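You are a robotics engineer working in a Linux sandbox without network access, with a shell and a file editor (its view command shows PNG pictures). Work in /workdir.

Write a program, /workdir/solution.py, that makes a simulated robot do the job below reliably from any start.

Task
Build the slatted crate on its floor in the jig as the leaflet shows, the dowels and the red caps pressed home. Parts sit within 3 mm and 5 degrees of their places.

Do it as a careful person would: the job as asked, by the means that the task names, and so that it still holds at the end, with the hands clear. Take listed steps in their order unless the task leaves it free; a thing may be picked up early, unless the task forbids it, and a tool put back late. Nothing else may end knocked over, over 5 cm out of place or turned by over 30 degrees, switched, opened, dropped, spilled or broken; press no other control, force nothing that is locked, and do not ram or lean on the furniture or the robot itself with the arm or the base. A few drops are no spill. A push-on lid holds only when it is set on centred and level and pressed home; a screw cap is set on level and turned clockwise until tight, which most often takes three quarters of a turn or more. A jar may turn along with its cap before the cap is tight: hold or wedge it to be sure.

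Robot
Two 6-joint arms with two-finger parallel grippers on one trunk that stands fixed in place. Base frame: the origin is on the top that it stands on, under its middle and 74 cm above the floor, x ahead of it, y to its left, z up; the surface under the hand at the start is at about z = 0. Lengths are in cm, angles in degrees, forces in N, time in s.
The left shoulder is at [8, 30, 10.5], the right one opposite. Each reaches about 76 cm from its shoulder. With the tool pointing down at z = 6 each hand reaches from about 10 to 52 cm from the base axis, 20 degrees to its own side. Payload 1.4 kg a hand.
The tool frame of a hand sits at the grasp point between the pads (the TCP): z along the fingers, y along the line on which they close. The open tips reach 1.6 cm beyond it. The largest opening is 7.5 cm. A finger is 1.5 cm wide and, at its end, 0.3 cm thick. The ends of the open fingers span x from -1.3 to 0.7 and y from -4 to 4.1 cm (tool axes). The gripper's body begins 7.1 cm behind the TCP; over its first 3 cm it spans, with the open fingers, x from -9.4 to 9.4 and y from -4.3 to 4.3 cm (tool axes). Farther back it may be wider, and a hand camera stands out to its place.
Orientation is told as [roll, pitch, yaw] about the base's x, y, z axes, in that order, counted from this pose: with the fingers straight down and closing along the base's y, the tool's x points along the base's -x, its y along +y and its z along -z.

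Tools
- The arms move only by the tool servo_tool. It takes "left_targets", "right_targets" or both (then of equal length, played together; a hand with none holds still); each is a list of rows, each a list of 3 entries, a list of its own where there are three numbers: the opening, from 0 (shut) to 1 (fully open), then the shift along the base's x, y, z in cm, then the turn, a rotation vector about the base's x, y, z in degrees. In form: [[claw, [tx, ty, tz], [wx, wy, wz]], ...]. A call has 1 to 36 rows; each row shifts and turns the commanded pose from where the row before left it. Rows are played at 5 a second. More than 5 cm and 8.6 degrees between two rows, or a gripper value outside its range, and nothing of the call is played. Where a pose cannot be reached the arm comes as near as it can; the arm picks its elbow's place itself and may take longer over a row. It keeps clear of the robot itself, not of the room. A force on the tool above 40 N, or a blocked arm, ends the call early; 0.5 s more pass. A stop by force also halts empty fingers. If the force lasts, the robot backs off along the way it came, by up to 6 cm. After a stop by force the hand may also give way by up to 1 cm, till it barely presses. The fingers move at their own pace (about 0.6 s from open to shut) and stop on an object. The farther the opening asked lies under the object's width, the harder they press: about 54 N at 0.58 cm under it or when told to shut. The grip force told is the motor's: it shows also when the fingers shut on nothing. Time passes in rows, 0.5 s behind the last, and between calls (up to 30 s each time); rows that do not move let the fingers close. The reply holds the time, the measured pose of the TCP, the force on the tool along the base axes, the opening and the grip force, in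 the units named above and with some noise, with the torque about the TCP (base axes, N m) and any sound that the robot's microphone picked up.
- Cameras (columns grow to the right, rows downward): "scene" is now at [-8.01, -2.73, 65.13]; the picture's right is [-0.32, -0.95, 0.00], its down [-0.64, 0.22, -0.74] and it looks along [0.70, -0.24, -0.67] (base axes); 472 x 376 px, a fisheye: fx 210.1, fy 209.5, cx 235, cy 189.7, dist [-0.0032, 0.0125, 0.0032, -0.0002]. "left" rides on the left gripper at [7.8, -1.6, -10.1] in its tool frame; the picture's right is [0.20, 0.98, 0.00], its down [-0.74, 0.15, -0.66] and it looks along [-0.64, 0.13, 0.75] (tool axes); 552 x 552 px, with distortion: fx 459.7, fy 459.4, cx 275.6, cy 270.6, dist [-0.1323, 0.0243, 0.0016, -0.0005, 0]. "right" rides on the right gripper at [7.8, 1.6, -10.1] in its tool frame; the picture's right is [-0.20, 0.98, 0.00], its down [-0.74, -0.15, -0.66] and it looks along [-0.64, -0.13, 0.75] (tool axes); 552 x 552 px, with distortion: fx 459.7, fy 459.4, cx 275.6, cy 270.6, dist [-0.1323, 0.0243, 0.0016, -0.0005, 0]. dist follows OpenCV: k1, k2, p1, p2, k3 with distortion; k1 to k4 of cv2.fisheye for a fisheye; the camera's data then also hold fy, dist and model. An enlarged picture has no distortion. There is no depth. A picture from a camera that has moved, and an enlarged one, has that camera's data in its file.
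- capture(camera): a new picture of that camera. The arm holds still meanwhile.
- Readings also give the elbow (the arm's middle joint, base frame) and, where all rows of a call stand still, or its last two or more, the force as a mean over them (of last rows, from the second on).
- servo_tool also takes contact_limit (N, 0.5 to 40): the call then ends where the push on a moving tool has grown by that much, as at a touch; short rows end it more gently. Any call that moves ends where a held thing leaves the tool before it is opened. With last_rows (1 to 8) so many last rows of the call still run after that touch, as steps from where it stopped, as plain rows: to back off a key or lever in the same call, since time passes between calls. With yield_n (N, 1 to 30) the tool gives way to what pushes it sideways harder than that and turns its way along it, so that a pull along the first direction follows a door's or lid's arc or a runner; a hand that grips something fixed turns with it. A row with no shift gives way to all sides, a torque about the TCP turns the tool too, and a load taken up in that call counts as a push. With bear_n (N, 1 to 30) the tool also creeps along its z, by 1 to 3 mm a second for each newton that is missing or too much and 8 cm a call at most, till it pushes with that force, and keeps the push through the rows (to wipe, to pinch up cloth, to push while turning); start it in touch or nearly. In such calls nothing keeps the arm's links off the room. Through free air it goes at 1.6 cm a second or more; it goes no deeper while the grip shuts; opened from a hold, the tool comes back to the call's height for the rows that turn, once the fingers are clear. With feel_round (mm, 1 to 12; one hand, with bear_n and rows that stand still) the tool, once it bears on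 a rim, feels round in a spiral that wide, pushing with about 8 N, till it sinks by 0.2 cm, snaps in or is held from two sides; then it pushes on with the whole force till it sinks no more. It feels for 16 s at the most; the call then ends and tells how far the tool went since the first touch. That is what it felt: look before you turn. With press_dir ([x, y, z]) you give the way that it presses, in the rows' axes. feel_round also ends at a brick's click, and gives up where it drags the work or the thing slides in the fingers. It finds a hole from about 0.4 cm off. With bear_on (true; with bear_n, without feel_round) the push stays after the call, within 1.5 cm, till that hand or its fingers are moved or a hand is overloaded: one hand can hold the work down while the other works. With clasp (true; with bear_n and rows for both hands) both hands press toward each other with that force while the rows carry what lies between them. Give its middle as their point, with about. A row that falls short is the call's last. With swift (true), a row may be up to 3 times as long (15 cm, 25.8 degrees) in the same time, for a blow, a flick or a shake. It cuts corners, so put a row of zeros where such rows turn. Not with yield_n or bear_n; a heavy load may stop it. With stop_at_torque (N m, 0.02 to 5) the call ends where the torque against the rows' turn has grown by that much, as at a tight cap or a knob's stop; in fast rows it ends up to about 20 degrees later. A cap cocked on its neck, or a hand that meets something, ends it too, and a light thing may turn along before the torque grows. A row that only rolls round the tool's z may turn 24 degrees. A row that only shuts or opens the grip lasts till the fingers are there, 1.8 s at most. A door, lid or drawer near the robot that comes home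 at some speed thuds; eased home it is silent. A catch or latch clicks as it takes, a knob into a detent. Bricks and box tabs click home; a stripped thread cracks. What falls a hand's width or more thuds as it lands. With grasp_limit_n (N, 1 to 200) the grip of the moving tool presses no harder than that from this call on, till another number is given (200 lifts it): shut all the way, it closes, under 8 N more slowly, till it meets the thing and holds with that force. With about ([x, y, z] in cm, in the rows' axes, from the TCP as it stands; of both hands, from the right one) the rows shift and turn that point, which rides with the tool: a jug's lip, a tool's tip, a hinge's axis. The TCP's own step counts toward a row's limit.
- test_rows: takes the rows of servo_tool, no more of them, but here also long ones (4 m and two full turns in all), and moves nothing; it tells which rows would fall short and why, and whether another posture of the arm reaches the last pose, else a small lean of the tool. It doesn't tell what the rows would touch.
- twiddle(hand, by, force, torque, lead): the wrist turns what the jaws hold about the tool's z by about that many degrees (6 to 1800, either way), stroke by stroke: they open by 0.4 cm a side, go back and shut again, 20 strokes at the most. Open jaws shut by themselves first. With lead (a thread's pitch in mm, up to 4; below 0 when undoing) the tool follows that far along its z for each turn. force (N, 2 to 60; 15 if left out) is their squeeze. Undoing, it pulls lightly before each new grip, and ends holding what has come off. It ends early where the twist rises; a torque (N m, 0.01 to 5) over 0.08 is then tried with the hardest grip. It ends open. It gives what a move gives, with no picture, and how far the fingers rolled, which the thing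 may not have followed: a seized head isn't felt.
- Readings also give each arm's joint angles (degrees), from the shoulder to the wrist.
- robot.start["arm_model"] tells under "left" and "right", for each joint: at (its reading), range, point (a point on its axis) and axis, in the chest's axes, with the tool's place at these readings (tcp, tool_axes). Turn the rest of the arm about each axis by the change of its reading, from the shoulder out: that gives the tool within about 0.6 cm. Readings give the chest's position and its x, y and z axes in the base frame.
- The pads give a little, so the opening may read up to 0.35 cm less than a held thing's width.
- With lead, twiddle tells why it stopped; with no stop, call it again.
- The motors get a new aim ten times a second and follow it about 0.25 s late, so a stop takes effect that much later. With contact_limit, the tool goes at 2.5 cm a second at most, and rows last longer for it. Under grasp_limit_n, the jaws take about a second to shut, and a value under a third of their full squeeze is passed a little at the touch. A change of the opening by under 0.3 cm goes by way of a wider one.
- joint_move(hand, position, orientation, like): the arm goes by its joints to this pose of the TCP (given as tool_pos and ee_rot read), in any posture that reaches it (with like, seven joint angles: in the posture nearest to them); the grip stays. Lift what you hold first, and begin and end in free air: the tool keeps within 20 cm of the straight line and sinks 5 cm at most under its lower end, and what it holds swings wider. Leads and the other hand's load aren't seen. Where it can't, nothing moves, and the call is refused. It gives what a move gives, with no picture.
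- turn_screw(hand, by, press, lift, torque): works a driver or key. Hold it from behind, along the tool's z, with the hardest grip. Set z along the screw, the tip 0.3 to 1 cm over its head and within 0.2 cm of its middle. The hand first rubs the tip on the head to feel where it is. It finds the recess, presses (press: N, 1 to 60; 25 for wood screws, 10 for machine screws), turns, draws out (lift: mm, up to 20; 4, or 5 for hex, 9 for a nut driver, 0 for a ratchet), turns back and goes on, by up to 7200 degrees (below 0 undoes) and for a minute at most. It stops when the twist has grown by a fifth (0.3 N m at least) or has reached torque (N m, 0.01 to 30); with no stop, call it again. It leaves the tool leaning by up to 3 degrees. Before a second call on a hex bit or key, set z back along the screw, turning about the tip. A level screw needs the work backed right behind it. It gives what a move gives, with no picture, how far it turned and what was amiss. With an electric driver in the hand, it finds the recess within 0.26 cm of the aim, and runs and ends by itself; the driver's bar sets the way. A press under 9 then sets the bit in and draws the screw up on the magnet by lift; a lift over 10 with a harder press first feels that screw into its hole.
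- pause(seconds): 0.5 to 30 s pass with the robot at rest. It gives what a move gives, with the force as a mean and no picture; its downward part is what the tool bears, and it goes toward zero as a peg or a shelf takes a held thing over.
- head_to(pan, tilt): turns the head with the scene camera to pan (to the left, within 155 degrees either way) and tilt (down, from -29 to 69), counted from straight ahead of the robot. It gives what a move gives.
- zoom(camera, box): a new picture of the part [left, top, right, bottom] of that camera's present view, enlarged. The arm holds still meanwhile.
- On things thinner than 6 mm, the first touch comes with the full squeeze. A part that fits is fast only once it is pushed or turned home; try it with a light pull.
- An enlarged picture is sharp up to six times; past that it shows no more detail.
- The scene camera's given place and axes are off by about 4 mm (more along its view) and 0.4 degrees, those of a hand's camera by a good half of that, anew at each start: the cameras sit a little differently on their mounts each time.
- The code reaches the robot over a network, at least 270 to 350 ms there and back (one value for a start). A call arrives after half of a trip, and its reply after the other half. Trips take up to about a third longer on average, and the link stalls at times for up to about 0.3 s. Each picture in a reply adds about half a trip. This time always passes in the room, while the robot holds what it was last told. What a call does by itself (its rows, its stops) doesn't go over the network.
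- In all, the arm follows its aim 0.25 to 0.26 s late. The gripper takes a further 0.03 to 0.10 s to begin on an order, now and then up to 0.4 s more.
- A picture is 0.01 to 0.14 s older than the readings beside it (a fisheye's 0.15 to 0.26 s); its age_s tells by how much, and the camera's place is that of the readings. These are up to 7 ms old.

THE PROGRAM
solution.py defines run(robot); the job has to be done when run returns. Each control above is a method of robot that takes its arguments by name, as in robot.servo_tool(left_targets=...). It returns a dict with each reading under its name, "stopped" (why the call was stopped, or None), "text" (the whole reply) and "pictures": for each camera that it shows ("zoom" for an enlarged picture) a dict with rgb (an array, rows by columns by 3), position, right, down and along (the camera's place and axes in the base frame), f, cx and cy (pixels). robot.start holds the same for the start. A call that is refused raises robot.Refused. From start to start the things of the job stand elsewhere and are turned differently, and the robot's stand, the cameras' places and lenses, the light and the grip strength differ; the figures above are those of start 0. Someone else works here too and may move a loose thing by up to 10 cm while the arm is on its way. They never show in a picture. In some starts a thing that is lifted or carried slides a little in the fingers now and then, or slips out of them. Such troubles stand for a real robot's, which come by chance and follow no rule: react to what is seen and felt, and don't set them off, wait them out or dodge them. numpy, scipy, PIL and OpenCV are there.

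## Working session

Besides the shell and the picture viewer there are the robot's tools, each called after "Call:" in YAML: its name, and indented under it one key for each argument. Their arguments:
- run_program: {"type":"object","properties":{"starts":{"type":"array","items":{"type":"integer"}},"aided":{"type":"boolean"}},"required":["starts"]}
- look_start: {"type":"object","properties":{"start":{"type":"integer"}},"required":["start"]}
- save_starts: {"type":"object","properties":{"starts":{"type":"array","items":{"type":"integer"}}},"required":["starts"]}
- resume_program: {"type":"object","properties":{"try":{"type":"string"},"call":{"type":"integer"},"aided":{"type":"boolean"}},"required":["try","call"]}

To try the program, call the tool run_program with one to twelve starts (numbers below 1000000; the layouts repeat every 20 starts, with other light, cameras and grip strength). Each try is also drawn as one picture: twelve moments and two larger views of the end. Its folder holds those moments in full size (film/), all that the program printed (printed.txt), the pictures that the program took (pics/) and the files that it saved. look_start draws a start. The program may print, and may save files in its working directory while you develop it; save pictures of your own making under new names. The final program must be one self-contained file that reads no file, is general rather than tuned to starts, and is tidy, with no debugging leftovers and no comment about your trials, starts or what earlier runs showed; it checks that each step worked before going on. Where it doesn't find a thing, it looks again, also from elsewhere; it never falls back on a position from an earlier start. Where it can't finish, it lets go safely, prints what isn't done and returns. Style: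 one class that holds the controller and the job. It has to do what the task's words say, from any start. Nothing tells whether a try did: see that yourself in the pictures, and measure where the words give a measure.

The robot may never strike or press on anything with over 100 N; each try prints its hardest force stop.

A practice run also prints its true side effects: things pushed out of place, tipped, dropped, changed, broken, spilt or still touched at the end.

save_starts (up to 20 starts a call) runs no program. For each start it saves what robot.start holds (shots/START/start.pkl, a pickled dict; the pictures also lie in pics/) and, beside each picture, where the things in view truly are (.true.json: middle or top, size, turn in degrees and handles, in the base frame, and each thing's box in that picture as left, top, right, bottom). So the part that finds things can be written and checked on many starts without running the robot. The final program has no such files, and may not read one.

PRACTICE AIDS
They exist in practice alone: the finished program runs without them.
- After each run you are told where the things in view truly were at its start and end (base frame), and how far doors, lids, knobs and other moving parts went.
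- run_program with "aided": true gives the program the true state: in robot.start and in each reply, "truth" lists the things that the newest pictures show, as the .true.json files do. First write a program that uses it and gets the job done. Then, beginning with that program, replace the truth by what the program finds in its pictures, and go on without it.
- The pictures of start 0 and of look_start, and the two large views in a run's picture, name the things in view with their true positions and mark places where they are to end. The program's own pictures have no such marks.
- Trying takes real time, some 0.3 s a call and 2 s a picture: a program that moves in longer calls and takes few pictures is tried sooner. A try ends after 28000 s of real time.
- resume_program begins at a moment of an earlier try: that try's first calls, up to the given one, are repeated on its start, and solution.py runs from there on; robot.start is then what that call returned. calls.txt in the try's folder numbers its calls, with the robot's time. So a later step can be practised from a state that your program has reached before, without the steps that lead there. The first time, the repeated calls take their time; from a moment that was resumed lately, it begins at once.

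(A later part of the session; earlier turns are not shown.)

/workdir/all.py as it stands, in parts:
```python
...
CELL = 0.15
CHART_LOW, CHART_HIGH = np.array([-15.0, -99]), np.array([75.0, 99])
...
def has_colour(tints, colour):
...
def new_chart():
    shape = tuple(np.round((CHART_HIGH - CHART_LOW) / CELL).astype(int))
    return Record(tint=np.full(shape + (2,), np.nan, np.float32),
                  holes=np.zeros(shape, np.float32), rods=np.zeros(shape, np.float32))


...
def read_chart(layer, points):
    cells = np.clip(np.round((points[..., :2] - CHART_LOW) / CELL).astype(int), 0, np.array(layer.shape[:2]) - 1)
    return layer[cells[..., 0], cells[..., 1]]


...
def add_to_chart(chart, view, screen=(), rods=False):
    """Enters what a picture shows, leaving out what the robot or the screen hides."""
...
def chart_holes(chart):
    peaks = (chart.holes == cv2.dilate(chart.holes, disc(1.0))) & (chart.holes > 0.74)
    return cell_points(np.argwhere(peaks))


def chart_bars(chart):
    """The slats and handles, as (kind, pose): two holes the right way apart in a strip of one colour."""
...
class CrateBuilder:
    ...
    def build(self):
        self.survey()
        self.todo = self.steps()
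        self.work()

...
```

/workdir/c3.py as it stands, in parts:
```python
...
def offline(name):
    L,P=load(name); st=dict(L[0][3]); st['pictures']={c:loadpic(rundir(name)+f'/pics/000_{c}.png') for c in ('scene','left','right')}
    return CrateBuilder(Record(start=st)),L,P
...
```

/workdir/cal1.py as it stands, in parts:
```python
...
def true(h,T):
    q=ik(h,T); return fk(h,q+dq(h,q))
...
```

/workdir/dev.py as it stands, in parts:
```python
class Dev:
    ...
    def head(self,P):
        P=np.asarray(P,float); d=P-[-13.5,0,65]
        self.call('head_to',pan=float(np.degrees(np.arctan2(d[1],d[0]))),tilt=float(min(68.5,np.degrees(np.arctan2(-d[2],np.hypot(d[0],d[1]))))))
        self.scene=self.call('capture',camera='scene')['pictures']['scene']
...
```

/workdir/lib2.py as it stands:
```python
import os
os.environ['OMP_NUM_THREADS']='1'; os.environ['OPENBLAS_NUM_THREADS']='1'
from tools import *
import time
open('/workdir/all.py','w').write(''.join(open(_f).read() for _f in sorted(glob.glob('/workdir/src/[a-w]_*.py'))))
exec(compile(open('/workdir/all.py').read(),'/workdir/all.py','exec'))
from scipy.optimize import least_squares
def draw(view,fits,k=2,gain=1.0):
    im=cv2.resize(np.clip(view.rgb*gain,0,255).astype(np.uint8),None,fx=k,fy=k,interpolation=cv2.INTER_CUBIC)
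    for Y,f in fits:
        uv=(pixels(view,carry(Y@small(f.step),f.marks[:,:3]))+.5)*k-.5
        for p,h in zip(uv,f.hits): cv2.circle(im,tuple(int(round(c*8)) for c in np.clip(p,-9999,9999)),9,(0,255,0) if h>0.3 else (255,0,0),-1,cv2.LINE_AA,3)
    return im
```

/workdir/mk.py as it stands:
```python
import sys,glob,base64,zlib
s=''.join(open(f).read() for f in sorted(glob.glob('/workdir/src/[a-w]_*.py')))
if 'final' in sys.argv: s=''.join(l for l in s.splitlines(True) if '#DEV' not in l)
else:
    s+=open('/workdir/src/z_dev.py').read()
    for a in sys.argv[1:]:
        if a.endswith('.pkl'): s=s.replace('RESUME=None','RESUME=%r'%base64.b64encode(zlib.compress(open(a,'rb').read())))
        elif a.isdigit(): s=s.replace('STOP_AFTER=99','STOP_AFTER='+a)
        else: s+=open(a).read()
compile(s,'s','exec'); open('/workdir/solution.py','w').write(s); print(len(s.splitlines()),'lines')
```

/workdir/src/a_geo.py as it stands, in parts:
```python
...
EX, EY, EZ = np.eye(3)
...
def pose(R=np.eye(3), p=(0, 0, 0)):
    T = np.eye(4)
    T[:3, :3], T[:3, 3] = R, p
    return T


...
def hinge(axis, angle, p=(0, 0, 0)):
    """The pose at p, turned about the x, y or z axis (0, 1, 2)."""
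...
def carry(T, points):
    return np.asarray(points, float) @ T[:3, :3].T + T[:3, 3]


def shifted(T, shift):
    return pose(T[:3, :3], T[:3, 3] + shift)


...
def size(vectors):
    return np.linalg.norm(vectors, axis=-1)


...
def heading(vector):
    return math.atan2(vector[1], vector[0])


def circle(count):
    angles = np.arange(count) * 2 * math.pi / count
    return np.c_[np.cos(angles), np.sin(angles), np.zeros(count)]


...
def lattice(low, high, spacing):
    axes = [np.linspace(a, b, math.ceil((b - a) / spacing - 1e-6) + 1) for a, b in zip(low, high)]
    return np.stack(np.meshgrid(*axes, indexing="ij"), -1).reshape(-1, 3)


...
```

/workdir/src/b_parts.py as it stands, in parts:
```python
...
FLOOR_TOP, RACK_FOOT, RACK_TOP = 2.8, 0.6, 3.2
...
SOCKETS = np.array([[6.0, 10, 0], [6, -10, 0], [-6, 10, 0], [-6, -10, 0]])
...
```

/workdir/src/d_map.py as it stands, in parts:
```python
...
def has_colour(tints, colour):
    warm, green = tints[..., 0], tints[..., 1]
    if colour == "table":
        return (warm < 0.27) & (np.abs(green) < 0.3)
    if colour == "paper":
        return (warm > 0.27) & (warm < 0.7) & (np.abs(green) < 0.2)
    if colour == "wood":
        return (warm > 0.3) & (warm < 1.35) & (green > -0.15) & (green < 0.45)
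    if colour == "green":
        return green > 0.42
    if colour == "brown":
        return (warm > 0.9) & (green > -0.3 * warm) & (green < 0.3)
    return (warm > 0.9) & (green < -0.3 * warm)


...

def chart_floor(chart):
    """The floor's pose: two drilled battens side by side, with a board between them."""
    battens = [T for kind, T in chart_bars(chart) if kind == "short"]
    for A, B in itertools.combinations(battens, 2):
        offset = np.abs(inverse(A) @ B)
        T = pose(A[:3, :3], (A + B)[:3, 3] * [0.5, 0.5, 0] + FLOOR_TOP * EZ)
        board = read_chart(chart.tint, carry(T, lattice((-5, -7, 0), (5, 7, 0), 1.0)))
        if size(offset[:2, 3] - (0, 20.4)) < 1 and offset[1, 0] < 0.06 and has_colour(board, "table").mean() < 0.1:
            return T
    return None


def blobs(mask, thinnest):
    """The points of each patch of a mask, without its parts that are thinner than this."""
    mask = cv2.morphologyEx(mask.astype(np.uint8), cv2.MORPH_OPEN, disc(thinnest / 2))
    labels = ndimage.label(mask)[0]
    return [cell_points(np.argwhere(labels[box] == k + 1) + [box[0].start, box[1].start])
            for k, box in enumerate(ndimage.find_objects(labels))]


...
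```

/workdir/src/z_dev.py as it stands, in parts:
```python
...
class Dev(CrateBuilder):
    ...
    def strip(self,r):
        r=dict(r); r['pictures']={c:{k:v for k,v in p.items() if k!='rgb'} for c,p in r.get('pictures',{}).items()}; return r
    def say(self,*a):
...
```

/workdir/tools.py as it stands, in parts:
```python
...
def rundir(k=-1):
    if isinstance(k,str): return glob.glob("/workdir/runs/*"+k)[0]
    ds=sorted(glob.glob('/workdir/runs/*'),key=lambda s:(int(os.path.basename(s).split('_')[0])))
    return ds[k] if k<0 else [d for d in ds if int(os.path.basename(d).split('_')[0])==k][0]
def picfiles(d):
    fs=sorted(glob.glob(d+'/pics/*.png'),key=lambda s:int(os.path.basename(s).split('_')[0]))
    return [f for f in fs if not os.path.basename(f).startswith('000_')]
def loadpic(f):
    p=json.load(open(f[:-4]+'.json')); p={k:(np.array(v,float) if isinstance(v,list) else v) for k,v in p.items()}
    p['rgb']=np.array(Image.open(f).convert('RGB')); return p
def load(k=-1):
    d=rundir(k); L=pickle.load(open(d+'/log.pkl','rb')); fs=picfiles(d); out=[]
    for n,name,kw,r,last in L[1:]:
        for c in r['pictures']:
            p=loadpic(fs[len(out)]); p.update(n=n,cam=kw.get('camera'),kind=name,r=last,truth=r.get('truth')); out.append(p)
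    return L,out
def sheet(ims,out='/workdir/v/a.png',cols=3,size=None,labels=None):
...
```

Call:
run_program:
  starts: [0,1,2,3]
  aided: true

```text
start 0: the program ran to its end; ended at 145 s after 81 calls; force stops 0; side effects: none; picture: runs/011_start0/film.png
truly, at the start (base frame, cm): long drilled slat middle [22.9, 21.3, 0.8], turned 86.0 degrees; long drilled slat middle [38.3, 20.7, 0.8], turned -87.0 degrees; short drilled slat middle [19.4, -37.6, 0.8], turned 43.0 degrees; short drilled slat middle [61.7, -39.6, 0.8], turned -56.0 degrees; green slat middle [27.8, 20.0, 0.8], turned -90.0 degrees; green slat middle [44.9, 18.5, 0.8], turned -95.0 degrees; short drilled slat middle [14.7, -4.3, 0.8], turned 88.0 degrees; short drilled slat middle [57.6, -18.2, 0.8], turned -35.0 degrees; long drilled slat middle [49.8, 20.0, 0.8], turned -90.0 degrees; long drilled slat middle [33.3, 20.0, 0.8], turned -90.0 degrees; crate handle middle [38.6, -36.7, 2.3], turned -85.0 degrees; crate handle middle [49.9, -35.3, 2.3], turned -87.0 degrees; corner dowel middle [23.8, -51.0, 6.8], turned -90.0 degrees; dowel cap middle [20.2, -14.9, 1.1], turned -169.0 degrees; dowel cap middle [31.6, -41.8, 1.1], turned -142.0 degrees; dowel cap middle [20.3, 5.4, 1.1], turned 32.0 degrees
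truly, at the end (base frame, cm): long drilled slat middle [22.9, 21.3, 0.8], turned 86.0 degrees; long drilled slat middle [38.3, 20.7, 0.8], turned -87.0 degrees; short drilled slat middle [19.4, -37.6, 0.8], turned 43.0 degrees; short drilled slat middle [61.7, -39.6, 0.8], turned -56.0 degrees; green slat middle [27.8, 20.0, 0.8], turned -90.0 degrees; green slat middle [44.9, 18.5, 0.8], turned -95.0 degrees; short drilled slat middle [14.7, -4.3, 0.8], turned 88.0 degrees; short drilled slat middle [57.6, -18.2, 0.8], turned -35.0 degrees; long drilled slat middle [49.8, 20.0, 0.8], turned -90.0 degrees; long drilled slat middle [33.3, 20.0, 0.8], turned -90.0 degrees; crate handle middle [38.6, -36.7, 2.3], turned -85.0 degrees; crate handle middle [49.9, -35.3, 2.3], turned -87.0 degrees; corner dowel middle [23.8, -51.0, 6.8], turned -90.0 degrees; corner dowel middle [28.8, -51.0, 6.8], turned -90.0 degrees; corner dowel middle [33.8, -51.0, 6.8], turned -90.0 degrees; corner dowel middle [38.8, -51.0, 6.8], turned -90.0 degrees
FAIL KeyboardInterrupt() calls 81 pics 49 real 170 cpu 10 left 20

start 1: the program ran to its end; ended at 142 s after 79 calls; force stops 0; side effects: none; picture: runs/011_start1/film.png
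truly, at the start (base frame, cm): long drilled slat middle [13.0, 50.6, 0.8], turned -134.0 degrees; long drilled slat middle [38.3, 40.0, 0.8], turned -91.0 degrees; short drilled slat middle [9.2, -6.5, 0.8], turned 85.0 degrees; short drilled slat middle [55.6, 1.6, 0.8], turned 92.0 degrees; green slat middle [28.4, 40.1, 0.8], turned -86.0 degrees; green slat middle [45.2, 42.0, 0.8], turned -88.0 degrees; short drilled slat middle [48.8, -7.5, 0.8], turned 74.0 degrees; short drilled slat middle [24.3, -16.8, 0.8], turned -130.0 degrees; long drilled slat middle [50.4, 41.9, 0.8], turned -90.0 degrees; long drilled slat middle [33.3, 40.0, 0.8], turned -90.0 degrees; crate handle middle [38.8, -16.1, 2.3], turned 70.0 degrees; crate handle middle [58.6, -31.1, 2.3], turned 14.0 degrees; corner dowel middle [23.8, -31.0, 6.8], turned -90.0 degrees; corner dowel middle [28.8, -30.9, 6.8], turned -91.0 degrees; corner dowel middle [33.8, -31.0, 6.8], turned -85.0 degrees; corner dowel middle [38.8, -31.0, 6.8], turned -90.0 degrees
truly, at the end (base frame, cm): long drilled slat middle [13.0, 50.6, 0.8], turned -134.0 degrees; long drilled slat middle [38.3, 40.0, 0.8], turned -91.0 degrees; short drilled slat middle [9.2, -6.5, 0.8], turned 85.0 degrees; short drilled slat middle [55.6, 1.6, 0.8], turned 92.0 degrees; green slat middle [28.4, 40.1, 0.8], turned -86.0 degrees; green slat middle [45.2, 42.0, 0.8], turned -88.0 degrees; short drilled slat middle [48.8, -7.5, 0.8], turned 74.0 degrees; short drilled slat middle [24.3, -16.8, 0.8], turned -130.0 degrees; long drilled slat middle [50.4, 41.9, 0.8], turned -90.0 degrees; long drilled slat middle [33.3, 40.0, 0.8], turned -90.0 degrees; crate handle middle [38.8, -16.1, 2.3], turned 70.0 degrees; crate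 handle middle [58.6, -31.1, 2.3], turned 14.0 degrees; corner dowel middle [23.8, -31.0, 6.8], turned -90.0 degrees; corner dowel middle [28.8, -30.9, 6.8], turned -91.0 degrees; corner dowel middle [33.8, -31.0, 6.8], turned -85.0 degrees; corner dowel middle [38.8, -31.0, 6.8], turned -90.0 degrees
FAIL KeyboardInterrupt() calls 79 pics 48 real 164 cpu 9 left 20

start 2: the program ran to its end; ended at 276 s after 116 calls; force stops 0; side effects: none; picture: runs/011_start2/film.png
truly, at the start (base frame, cm): long drilled slat middle [10.3, -2.5, 0.8], turned 98.0 degrees; long drilled slat middle [39.3, 11.9, 0.8], turned -85.0 degrees; short drilled slat middle [16.0, -33.5, 0.8], turned -96.0 degrees; short drilled slat middle [33.8, -46.9, 0.8], turned -89.0 degrees; green slat middle [17.1, -1.0, 0.8], turned -92.0 degrees; green slat middle [44.6, 11.2, 0.8], turned -90.0 degrees; short drilled slat middle [19.6, -48.7, 0.8], turned 8.0 degrees; long drilled slat middle [49.4, 8.5, 0.8], turned -91.0 degrees; long drilled slat middle [29.8, 12.9, 0.8], turned -67.0 degrees; crate handle middle [60.0, -29.2, 2.3], turned 100.0 degrees; crate handle middle [55.2, -53.2, 2.3], turned -40.0 degrees; corner dowel middle [23.8, -61.0, 6.8], turned -90.0 degrees; corner dowel middle [28.8, -61.0, 6.8], turned -90.0 degrees; corner dowel middle [33.8, -61.0, 6.8], turned -90.0 degrees; dowel cap middle [21.6, -33.3, 1.1], turned 47.0 degrees; dowel cap middle [21.7, -12.2, 1.1], turned 10.0 degrees
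truly, at the end (base frame, cm): long drilled slat middle [10.3, -2.5, 0.8], turned 98.0 degrees; short drilled slat middle [16.0, -33.5, 0.8], turned -96.0 degrees; short drilled slat middle [33.8, -46.9, 0.8], turned -89.0 degrees; green slat middle [17.1, -1.0, 0.8], turned -92.0 degrees; short drilled slat middle [19.6, -48.7, 0.8], turned 8.0 degrees; short drilled slat middle [55.4, -64.7, 0.8], turned -171.0 degrees; long drilled slat middle [49.4, 8.5, 0.8], turned -91.0 degrees; long drilled slat middle [29.8, 12.9, 0.8], turned -67.0 degrees; crate handle middle [60.0, -29.2, 2.3], turned 100.0 degrees; crate handle middle [55.2, -53.2, 2.3], turned -40.0 degrees; corner dowel middle [23.8, -61.0, 6.8], turned -90.0 degrees; corner dowel middle [28.8, -61.0, 6.8], turned -90.0 degrees; corner dowel middle [33.8, -61.0, 6.8], turned -90.0 degrees; dowel cap middle [21.6, -33.3, 1.1], turned 47.0 degrees; dowel cap middle [21.7, -12.2, 1.1], turned 10.0 degrees; dowel cap middle [22.6, -54.7, 1.1], turned -106.0 degrees
FAIL RuntimeError('parts are missing: handle') calls 116 pics 61 real 288 cpu 14 left 0

start 3: the program ran to its end; ended at 36 s after 27 calls; force stops 0; side effects: none; picture: runs/011_start3/film.png
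truly, at the start (base frame, cm): long drilled slat middle [25.9, 33.9, 0.8], turned -85.0 degrees; long drilled slat middle [37.9, 28.3, 0.8], turned -89.0 degrees; short drilled slat middle [18.7, -22.9, 0.8], turned 171.0 degrees; short drilled slat middle [48.5, -26.0, 0.8], turned -91.0 degrees; green slat middle [15.9, 23.3, 0.8], turned -85.0 degrees; green slat middle [43.7, 30.3, 0.8], turned -94.0 degrees; short drilled slat middle [13.5, -1.9, 0.8], turned -58.0 degrees; short drilled slat middle [37.3, -27.1, 0.8], turned -117.0 degrees; long drilled slat middle [50.2, 30.2, 0.8], turned -91.0 degrees; long drilled slat middle [32.4, 33.7, 0.8], turned -89.0 degrees; crate handle middle [35.3, -46.5, 2.3], turned -179.0 degrees; crate handle middle [57.1, -20.4, 2.3], turned 119.0 degrees; corner dowel middle [33.8, -41.0, 6.8], turned -90.0 degrees; corner dowel middle [38.8, -41.0, 6.8], turned -90.0 degrees; dowel cap middle [20.6, -15.2, 1.1], turned -36.0 degrees; dowel cap middle [28.0, -15.9, 1.1], turned 83.0 degrees
truly, at the end (base frame, cm): long drilled slat middle [25.9, 33.9, 0.8], turned -85.0 degrees; long drilled slat middle [37.9, 28.3, 0.8], turned -89.0 degrees; short drilled slat middle [18.7, -22.9, 0.8], turned 171.0 degrees; short drilled slat middle [48.5, -26.0, 0.8], turned -91.0 degrees; green slat middle [15.9, 23.3, 0.8], turned -85.0 degrees; green slat middle [43.7, 30.3, 0.8], turned -94.0 degrees; short drilled slat middle [13.5, -1.9, 0.8], turned -58.0 degrees; short drilled slat middle [37.3, -27.1, 0.8], turned -117.0 degrees; long drilled slat middle [50.2, 30.2, 0.8], turned -91.0 degrees; long drilled slat middle [32.4, 33.7, 0.8], turned -89.0 degrees; crate handle middle [35.3, -46.5, 2.3], turned -179.0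 degrees; crate handle middle [57.1, -20.4, 2.3], turned 119.0 degrees; corner dowel middle [23.8, -41.0, 6.8], turned -90.0 degrees; corner dowel middle [28.8, -41.0, 6.8], turned -90.0 degrees; corner dowel middle [33.8, -41.0, 6.8], turned -90.0 degrees; corner dowel middle [38.8, -41.0, 6.8], turned -90.0 degrees
FAIL RuntimeError("the crate's floor is nowhere to be seen") calls 27 pics 19 real 49 cpu 2 left 0
```

```bash
cd /workdir; cat runs/011_start0/log.txt | cut -c1-250 | head -70; ls runs/011_start0
```

```text
33     v 33 s f0:80 | 
36     v 36 s f0:78 | 
36     v 9 s f0:84 | 
36     v 10 s f0:83 | 
36     v 11 s f0:80 | 
36     v 14 s  | 
36     v 15 s  | 
36     v 16 s  | 
36     v 17 s  | 
36     v 20 s  | 
36     v 21 s  | 
36     v 22 s f0:80 | 
36     v 23 s  | 
44     v 41 s  | 
44     v 42 s  | 
44     v 43 s s1:80 l3:85 g4:80 l6:81 c13:84 | 
44     v 44 s  | 
65     v 62 s  | 
65     v 63 s  | 
65     v 64 s f0:78 s1:85 c12:85 | 
65     v 65 s  | 
80     v 80 r c14:86 | 
81     v 81 s h5:68 c14:86 d17:29X27 | 
81 Traceback (most recent call last):
  File "solution.py", line 2053, in run
    else: d.build()
          ~~~~~~~^^
  File "solution.py", line 1970, in build
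    self.work()
    ~~~~~~~~~^^
  File "solution.py", line 1975, in work
    step(*arguments)
    ~~~~^^^^^^^^^^^^
  File "solution.py", line 2038, in g
    if 20-len(self.todo)>=STOP_AFTER: raise KeyboardInterrupt
                                      ^^^^^^^^^^^^^^^^^^^^^^^
KeyboardInterrupt

calls.txt
film
film.png
log.pkl
log.txt
moves.pkl
pics
printed.txt
solution.py
state81.pkl
views.pkl
```

View /workdir/runs/011_start0/film.png

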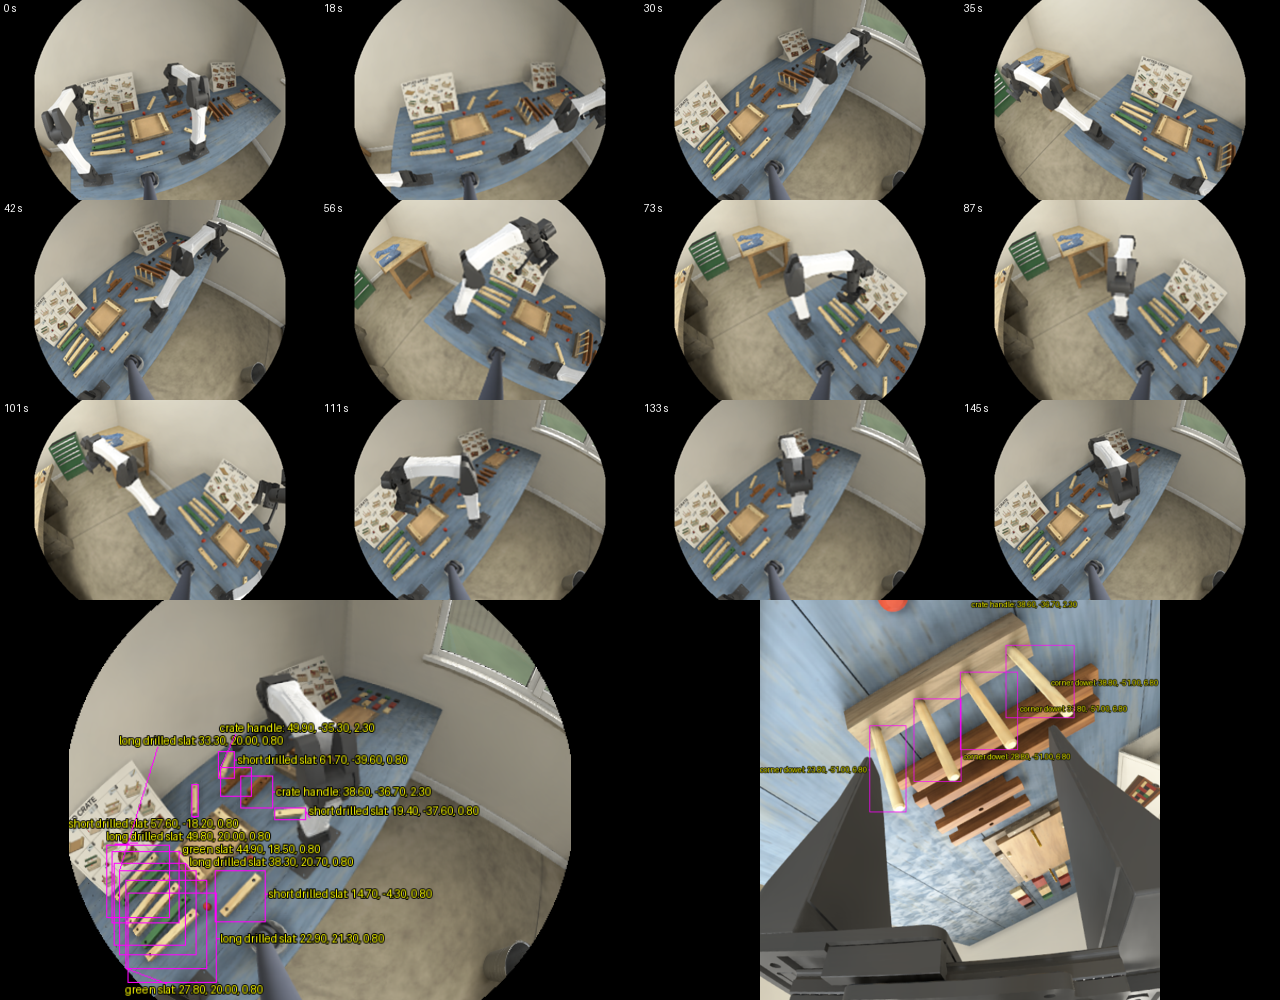

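```bash
cd /workdir; cat > rp.py <<'E'
from lib2 import *
import io
exec(compile(open('/workdir/src/z_dev.py').read(),'/workdir/src/z_dev.py','exec'))
class End(BaseException): pass
class Replay:
    class Refused(Exception): pass
    def __init__(s,name):
        s.d=rundir(name); s.L=pickle.load(open(s.d+'/log.pkl','rb')); s.fs=picfiles(s.d); s.k=0; s.p=0; s.stop=1e9
        s.start=dict(s.L[0][3]); s.start['pictures']={c:loadpic(f) for c in ('scene','left','right') for f in glob.glob(s.d+f'/pics/000_{c}.png')}
    def __getattr__(s,control):
        def f(**kw):
            if s.k+1>=len(s.L) or s.k>=s.stop or s.L[s.k+1][1]!=control: raise End(s.k,control)
            s.k+=1; r=dict(s.L[s.k][3]); P={}
            for c,p in r['pictures'].items(): P[c]={**p,'rgb':np.array(Image.open(s.fs[s.p]).convert('RGB'))}; s.p+=1
            r['pictures']=P; return r
        return f
def truth(s):
    th={}
    for f in glob.glob(f'/workdir/shots/{s}/pics/*true.json'):
        for t in json.load(open(f))['things']: th[(t['name'],tuple(t['centre']))]=t
    return list(th.values())
def replay(name,stop=1e9,keep=True,out=None):
    r=Replay(name); r.stop=stop; d=Dev(r,out or io.StringIO()); d.checkpoint=lambda:None; V=[]; ad=d.adopt
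    def adopt(*a):
        v=ad(*a)
        if keep: V.append(v)
        return v
    d.adopt=adopt
    try: d.build()
    except (End,RuntimeError) as e: print('end',repr(e))
    return d,V
def render(chart):
    t=np.nan_to_num(chart.tint,nan=-9); im=np.full(t.shape[:2]+(3,),255,np.uint8)
    for c,col in (('table',(70,90,160)),('paper',(200,200,200)),('brown',(120,60,10)),('wood',(230,200,120)),('green',(0,160,0)),('red',(255,0,0))): im[has_colour(t,c)]=col
    im[t[...,0]==-9]=0
    for h in chart_holes(chart): cv2.circle(im,tuple(int(x) for x in ((h[:2]-CHART_LOW)/CELL)[::-1]),4,(255,0,255),2)
    return im[::-1,::-1]
E
cat > c11.py <<'E'
from rp import *
d,V=replay('011_start3')
ch=new_chart()
for v in V[:11]: add_to_chart(ch,v)
print(d.head.camera.table,[(k,T[:2,3]) for k,T in chart_bars(ch)])
print(np.c_[chart_holes(ch)[:,:2],read_chart(ch.holes,chart_holes(ch))].round(2).tolist())
sheet([render(ch),np.hstack([v.rgb for v in V[:3]])],cols=1)
E
python c11.py
```

```text
end RuntimeError("the crate's floor is nowhere to be seen")Traceback (most recent call last):
  File "/workdir/c11.py", line 4, in <module>
    for v in V[:11]: add_to_chart(ch,v)
                     ~~~~~~~~~~~~^^^^^^
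  File "/workdir/all.py", line 689, in add_to_chart
    tints = tint_off_table(view, cv2.GaussianBlur(rgb, (0, 0), 1.0))
  File "/workdir/all.py", line 607, in tint_off_table
    return tint(rgb) - view.camera.table + np.clip((rgb[..., :1] - 225) / 25, 0, 1) * [0.3, 0]
           ~~~~~~~~~~^~~~~~~~~~~~~~~~~~~
TypeError: unsupported operand type(s) for -: 'float' and 'NoneType'
```

View /workdir/v/a.png

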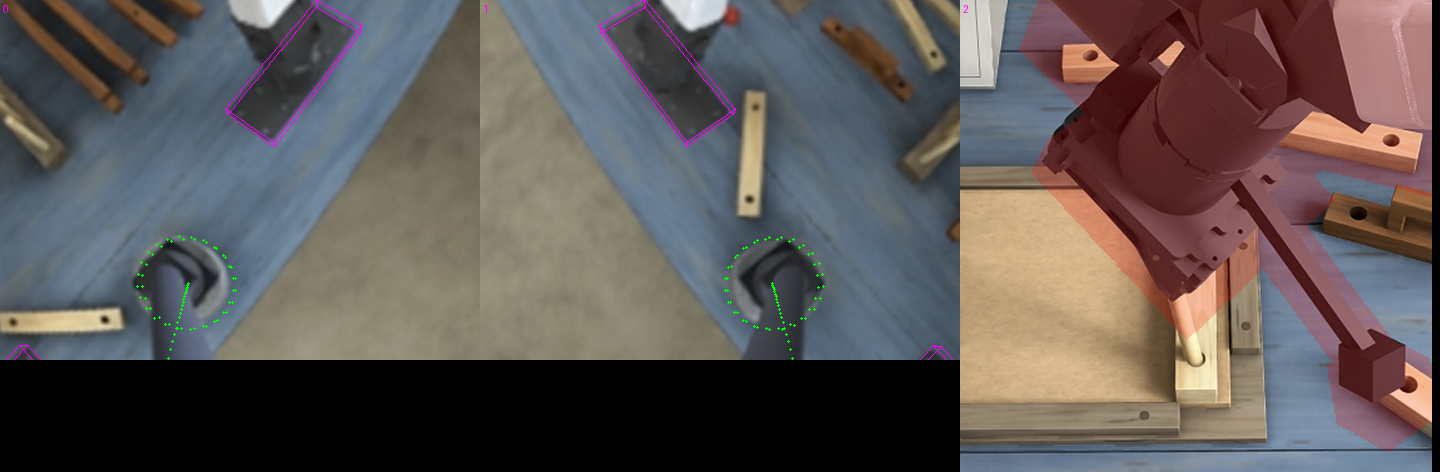

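```bash
cd /workdir; sed -i 's/V\[:11\]/V[2:13]/; s/V\[:3\]/V[2:5]/' c11.py; python c11.py
```

```text
end RuntimeError("the crate's floor is nowhere to be seen")
[-0.23  0.05] [('long', array([26.1 , 34.27])), ('short', array([ 19.2 , -23.18])), ('long', array([38.48, 28.65])), ('handle', array([ 57.82, -20.55])), ('long', array([32.7 , 34.05])), ('green', array([44.55, 30.6 ])), ('short', array([13.95, -1.88])), ('long', array([50.92, 30.45])), ('long', array([30.52,  0.15])), ('short', array([ 37.8, -27.3])), ('long', array([42.97,  0.15])), ('short', array([ 49.2 , -26.25])), ('long', array([62.02, 33.67]))]
[[10.65, 3.45, 0.93], [13.2, -22.2, 0.9], [17.25, -7.2, 0.92], [17.25, 13.65, 0.91], [25.2, -24.15, 0.9], [25.35, 44.25, 0.89], [26.85, 24.3, 0.9], [29.1, -70.8, 0.76], [29.25, -65.1, 0.77], [30.45, -10.05, 0.91], [30.6, 10.35, 0.9], [32.7, 24.0, 0.9], [32.7, 44.1, 0.88], [35.1, -32.85, 0.89], [38.1, 38.7, 0.89], [38.85, 18.6, 0.89], [40.35, -44.7, 0.75], [40.5, -21.75, 0.9], [42.9, -10.05, 0.88], [43.05, 10.35, 0.9], [43.8, 20.55, 0.89], [45.3, 40.65, 0.88], [49.2, -32.55, 0.88], [49.2, -19.95, 0.9], [50.85, 40.5, 0.88], [51.0, 20.4, 0.87], [54.9, -15.3, 0.88], [59.55, -23.25, 0.77], [60.6, 24.0, 0.78], [60.75, -25.8, 0.89], [63.45, 43.35, 0.74], [72.45, -93.0, 0.77]]
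```

View /workdir/v/a.png

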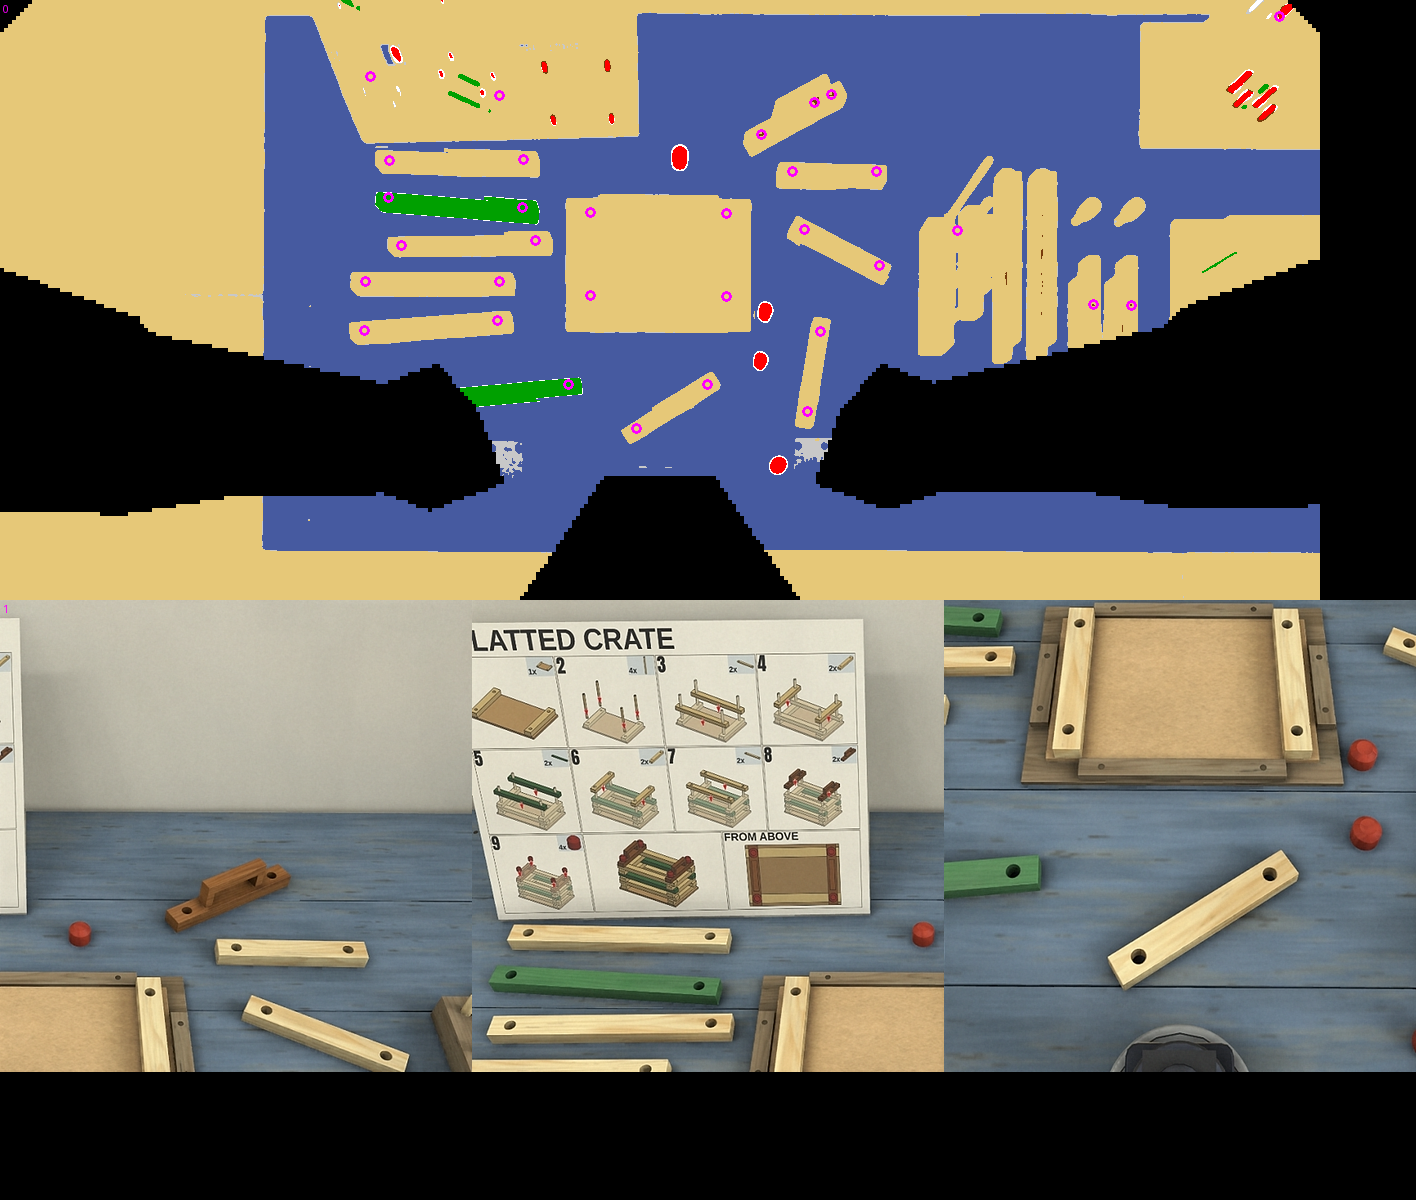

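```bash
cd /workdir; cat > c11.py <<'E'
from rp import *
d,V=replay(sys.argv[1])
ch=new_chart()
for v in V[2:]: add_to_chart(ch,v)
print(d.head.camera.table,[(k,T[:2,3]) for k,T in chart_bars(ch)])
print([(t.shape.name,t.T[:2,3]) for t in d.things])
print(np.c_[chart_holes(ch)[:,:2],read_chart(ch.holes,chart_holes(ch))].round(2).tolist())
sheet([render(ch),np.hstack([V[int(k)].rgb[:472,:472] for k in sys.argv[2:]])],cols=1,size=1200)
E
python c11.py 011_start2 2 9 10
```

```text
end RuntimeError('parts are missing: handle')
[-0.14  0.02] [('long', array([10.35, -2.55])), ('long', array([49.35,  8.02])), ('long', array([ 29.18, -19.95])), ('short', array([ 33.52, -47.4 ])), ('short', array([ 16.2 , -33.75])), ('green', array([17.02, -0.83])), ('long', array([ 42. , -20.4])), ('long', array([29.93, 13.05])), ('short', array([ 60.3 , -29.33])), ('long', array([ 29.85, -21.08])), ('long', array([39.45, 12.  ])), ('green', array([44.62, 10.95])), ('short', array([ 54.82, -53.78])), ('short', array([ 55.12, -65.1 ])), ('short', array([ 19.27, -49.42])), ('short', array([ 35.25, -32.48]))]
[('floor', array([ 35.17, -20.41])), ('green', array([17.12, -1.27])), ('long', array([10.34, -2.73])), ('long', array([39.39, 11.44])), ('long', array([29.88, 12.54])), ('green', array([44.69, 10.69])), ('handle', array([ 59.84, -29.73])), ('long', array([49.44,  7.99])), ('short', array([ 33.52, -47.33])), ('short', array([ 54.95, -65.3 ])), ('cap', array([ 21.42, -33.63])), ('cap', array([ 21.6, -12.5])), ('cap', array([ 22.33, -55.12])), ('cap', array([ 46.89, -38.27])), ('short', array([ 19.27, -48.97])), ('dowel', array([ 38.48, -61.75])), ('dowel', array([ 33.41, -61.79])), ('dowel', array([ 28.43, -61.35])), ('dowel', array([ 23.51, -61.21])), ('short', array([ 15.85, -33.72]))]
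[[9.0, 7.35, 0.93], [11.7, -12.45, 0.91], [13.35, -49.65, 0.91], [15.3, -39.6, 0.91], [16.65, -10.65, 0.92], [17.1, -27.9, 0.91], [17.4, 9.0, 0.92], [25.2, -49.2, 0.91], [26.25, 22.5, 0.91], [27.15, -92.25, 0.76], [27.15, -86.25, 0.76], [28.8, -90.6, 0.76], [28.8, -84.9, 0.76], [28.95, -32.4, 0.88], [29.1, -29.85, 0.92], [29.1, -11.25, 0.91], [29.25, -10.05, 0.93], [30.6, -30.9, 0.9], [30.6, -10.5, 0.9], [33.45, -41.4, 0.94], [33.6, -53.4, 0.93], [33.6, 3.6, 0.91], [38.85, 22.2, 0.91], [40.05, 1.8, 0.9], [41.55, -32.55, 0.88], [41.7, -30.45, 0.91], [41.7, -11.4, 0.9], [42.3, -10.35, 0.9], [44.55, 0.75, 0.92], [44.7, 21.15, 0.9], [49.05, -1.95, 0.9], [49.35, -67.8, 0.85], [49.35, -65.85, 0.88], [49.65, 18.0, 0.92], [50.25, -49.95, 0.89], [58.8, 2.55, 0.76], [58.95, -23.4, 0.88], [59.1, 4.8, 0.78], [59.4, -57.6, 0.89], [59.7, 1.05, 0.74], [60.9, -64.35, 0.88], [61.65, -35.25, 0.89], [63.0, 21.0, 0.78], [64.8, 20.85, 0.77]]
```

View /workdir/v/a.png

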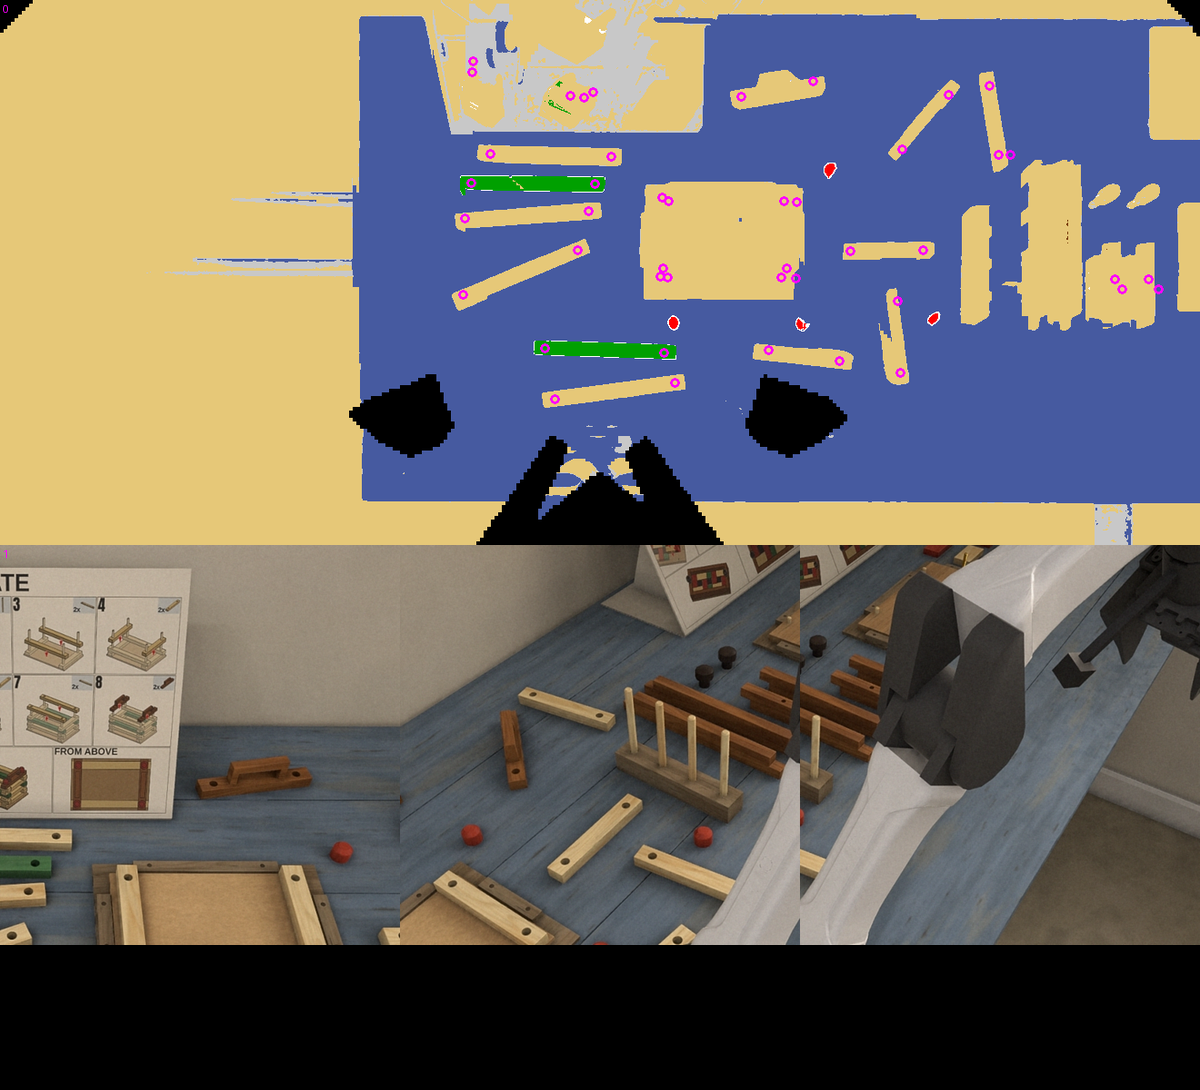

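```bash
cd /workdir; python - <<'E'
import re
p='src/d_map.py'; s=open(p).read()
a=s.index('def chart_floor'); b=s.index('def blobs')
s=s[:a]+'''def chart_floor(chart):
    """The floor's pose: four holes at the corners of a board."""
    holes = chart_holes(chart)
    for a, b in itertools.permutations(holes, 2):
        if abs(size(b - a) - 20.4) < 0.8:
            T = hinge(2, heading(b - a) - math.pi / 2, (a + b) / 2) @ pose(p=(6.1, 0, 0))
            miss = size(carry(T, 1.02 * SOCKETS)[:, None] - holes).min(1)
            board = read_chart(chart.tint, carry(T, lattice((-5, -7, 0), (5, 7, 0), 1.0)))
            if miss.max() < 0.9 and has_colour(board, "table").mean() < 0.2:
                return shifted(T, FLOOR_TOP * EZ)
    return None


'''+s[b:]
s=s.replace('''        return (warm > 0.9) & (green > -0.3 * warm) & (green < 0.3)''','''        return (warm - green > 0.72) & (green > -0.3 * warm) & (green < 0.3)''')
open(p,'w').write(s)
E
python mk.py 0
```

```text
2057 lines
```

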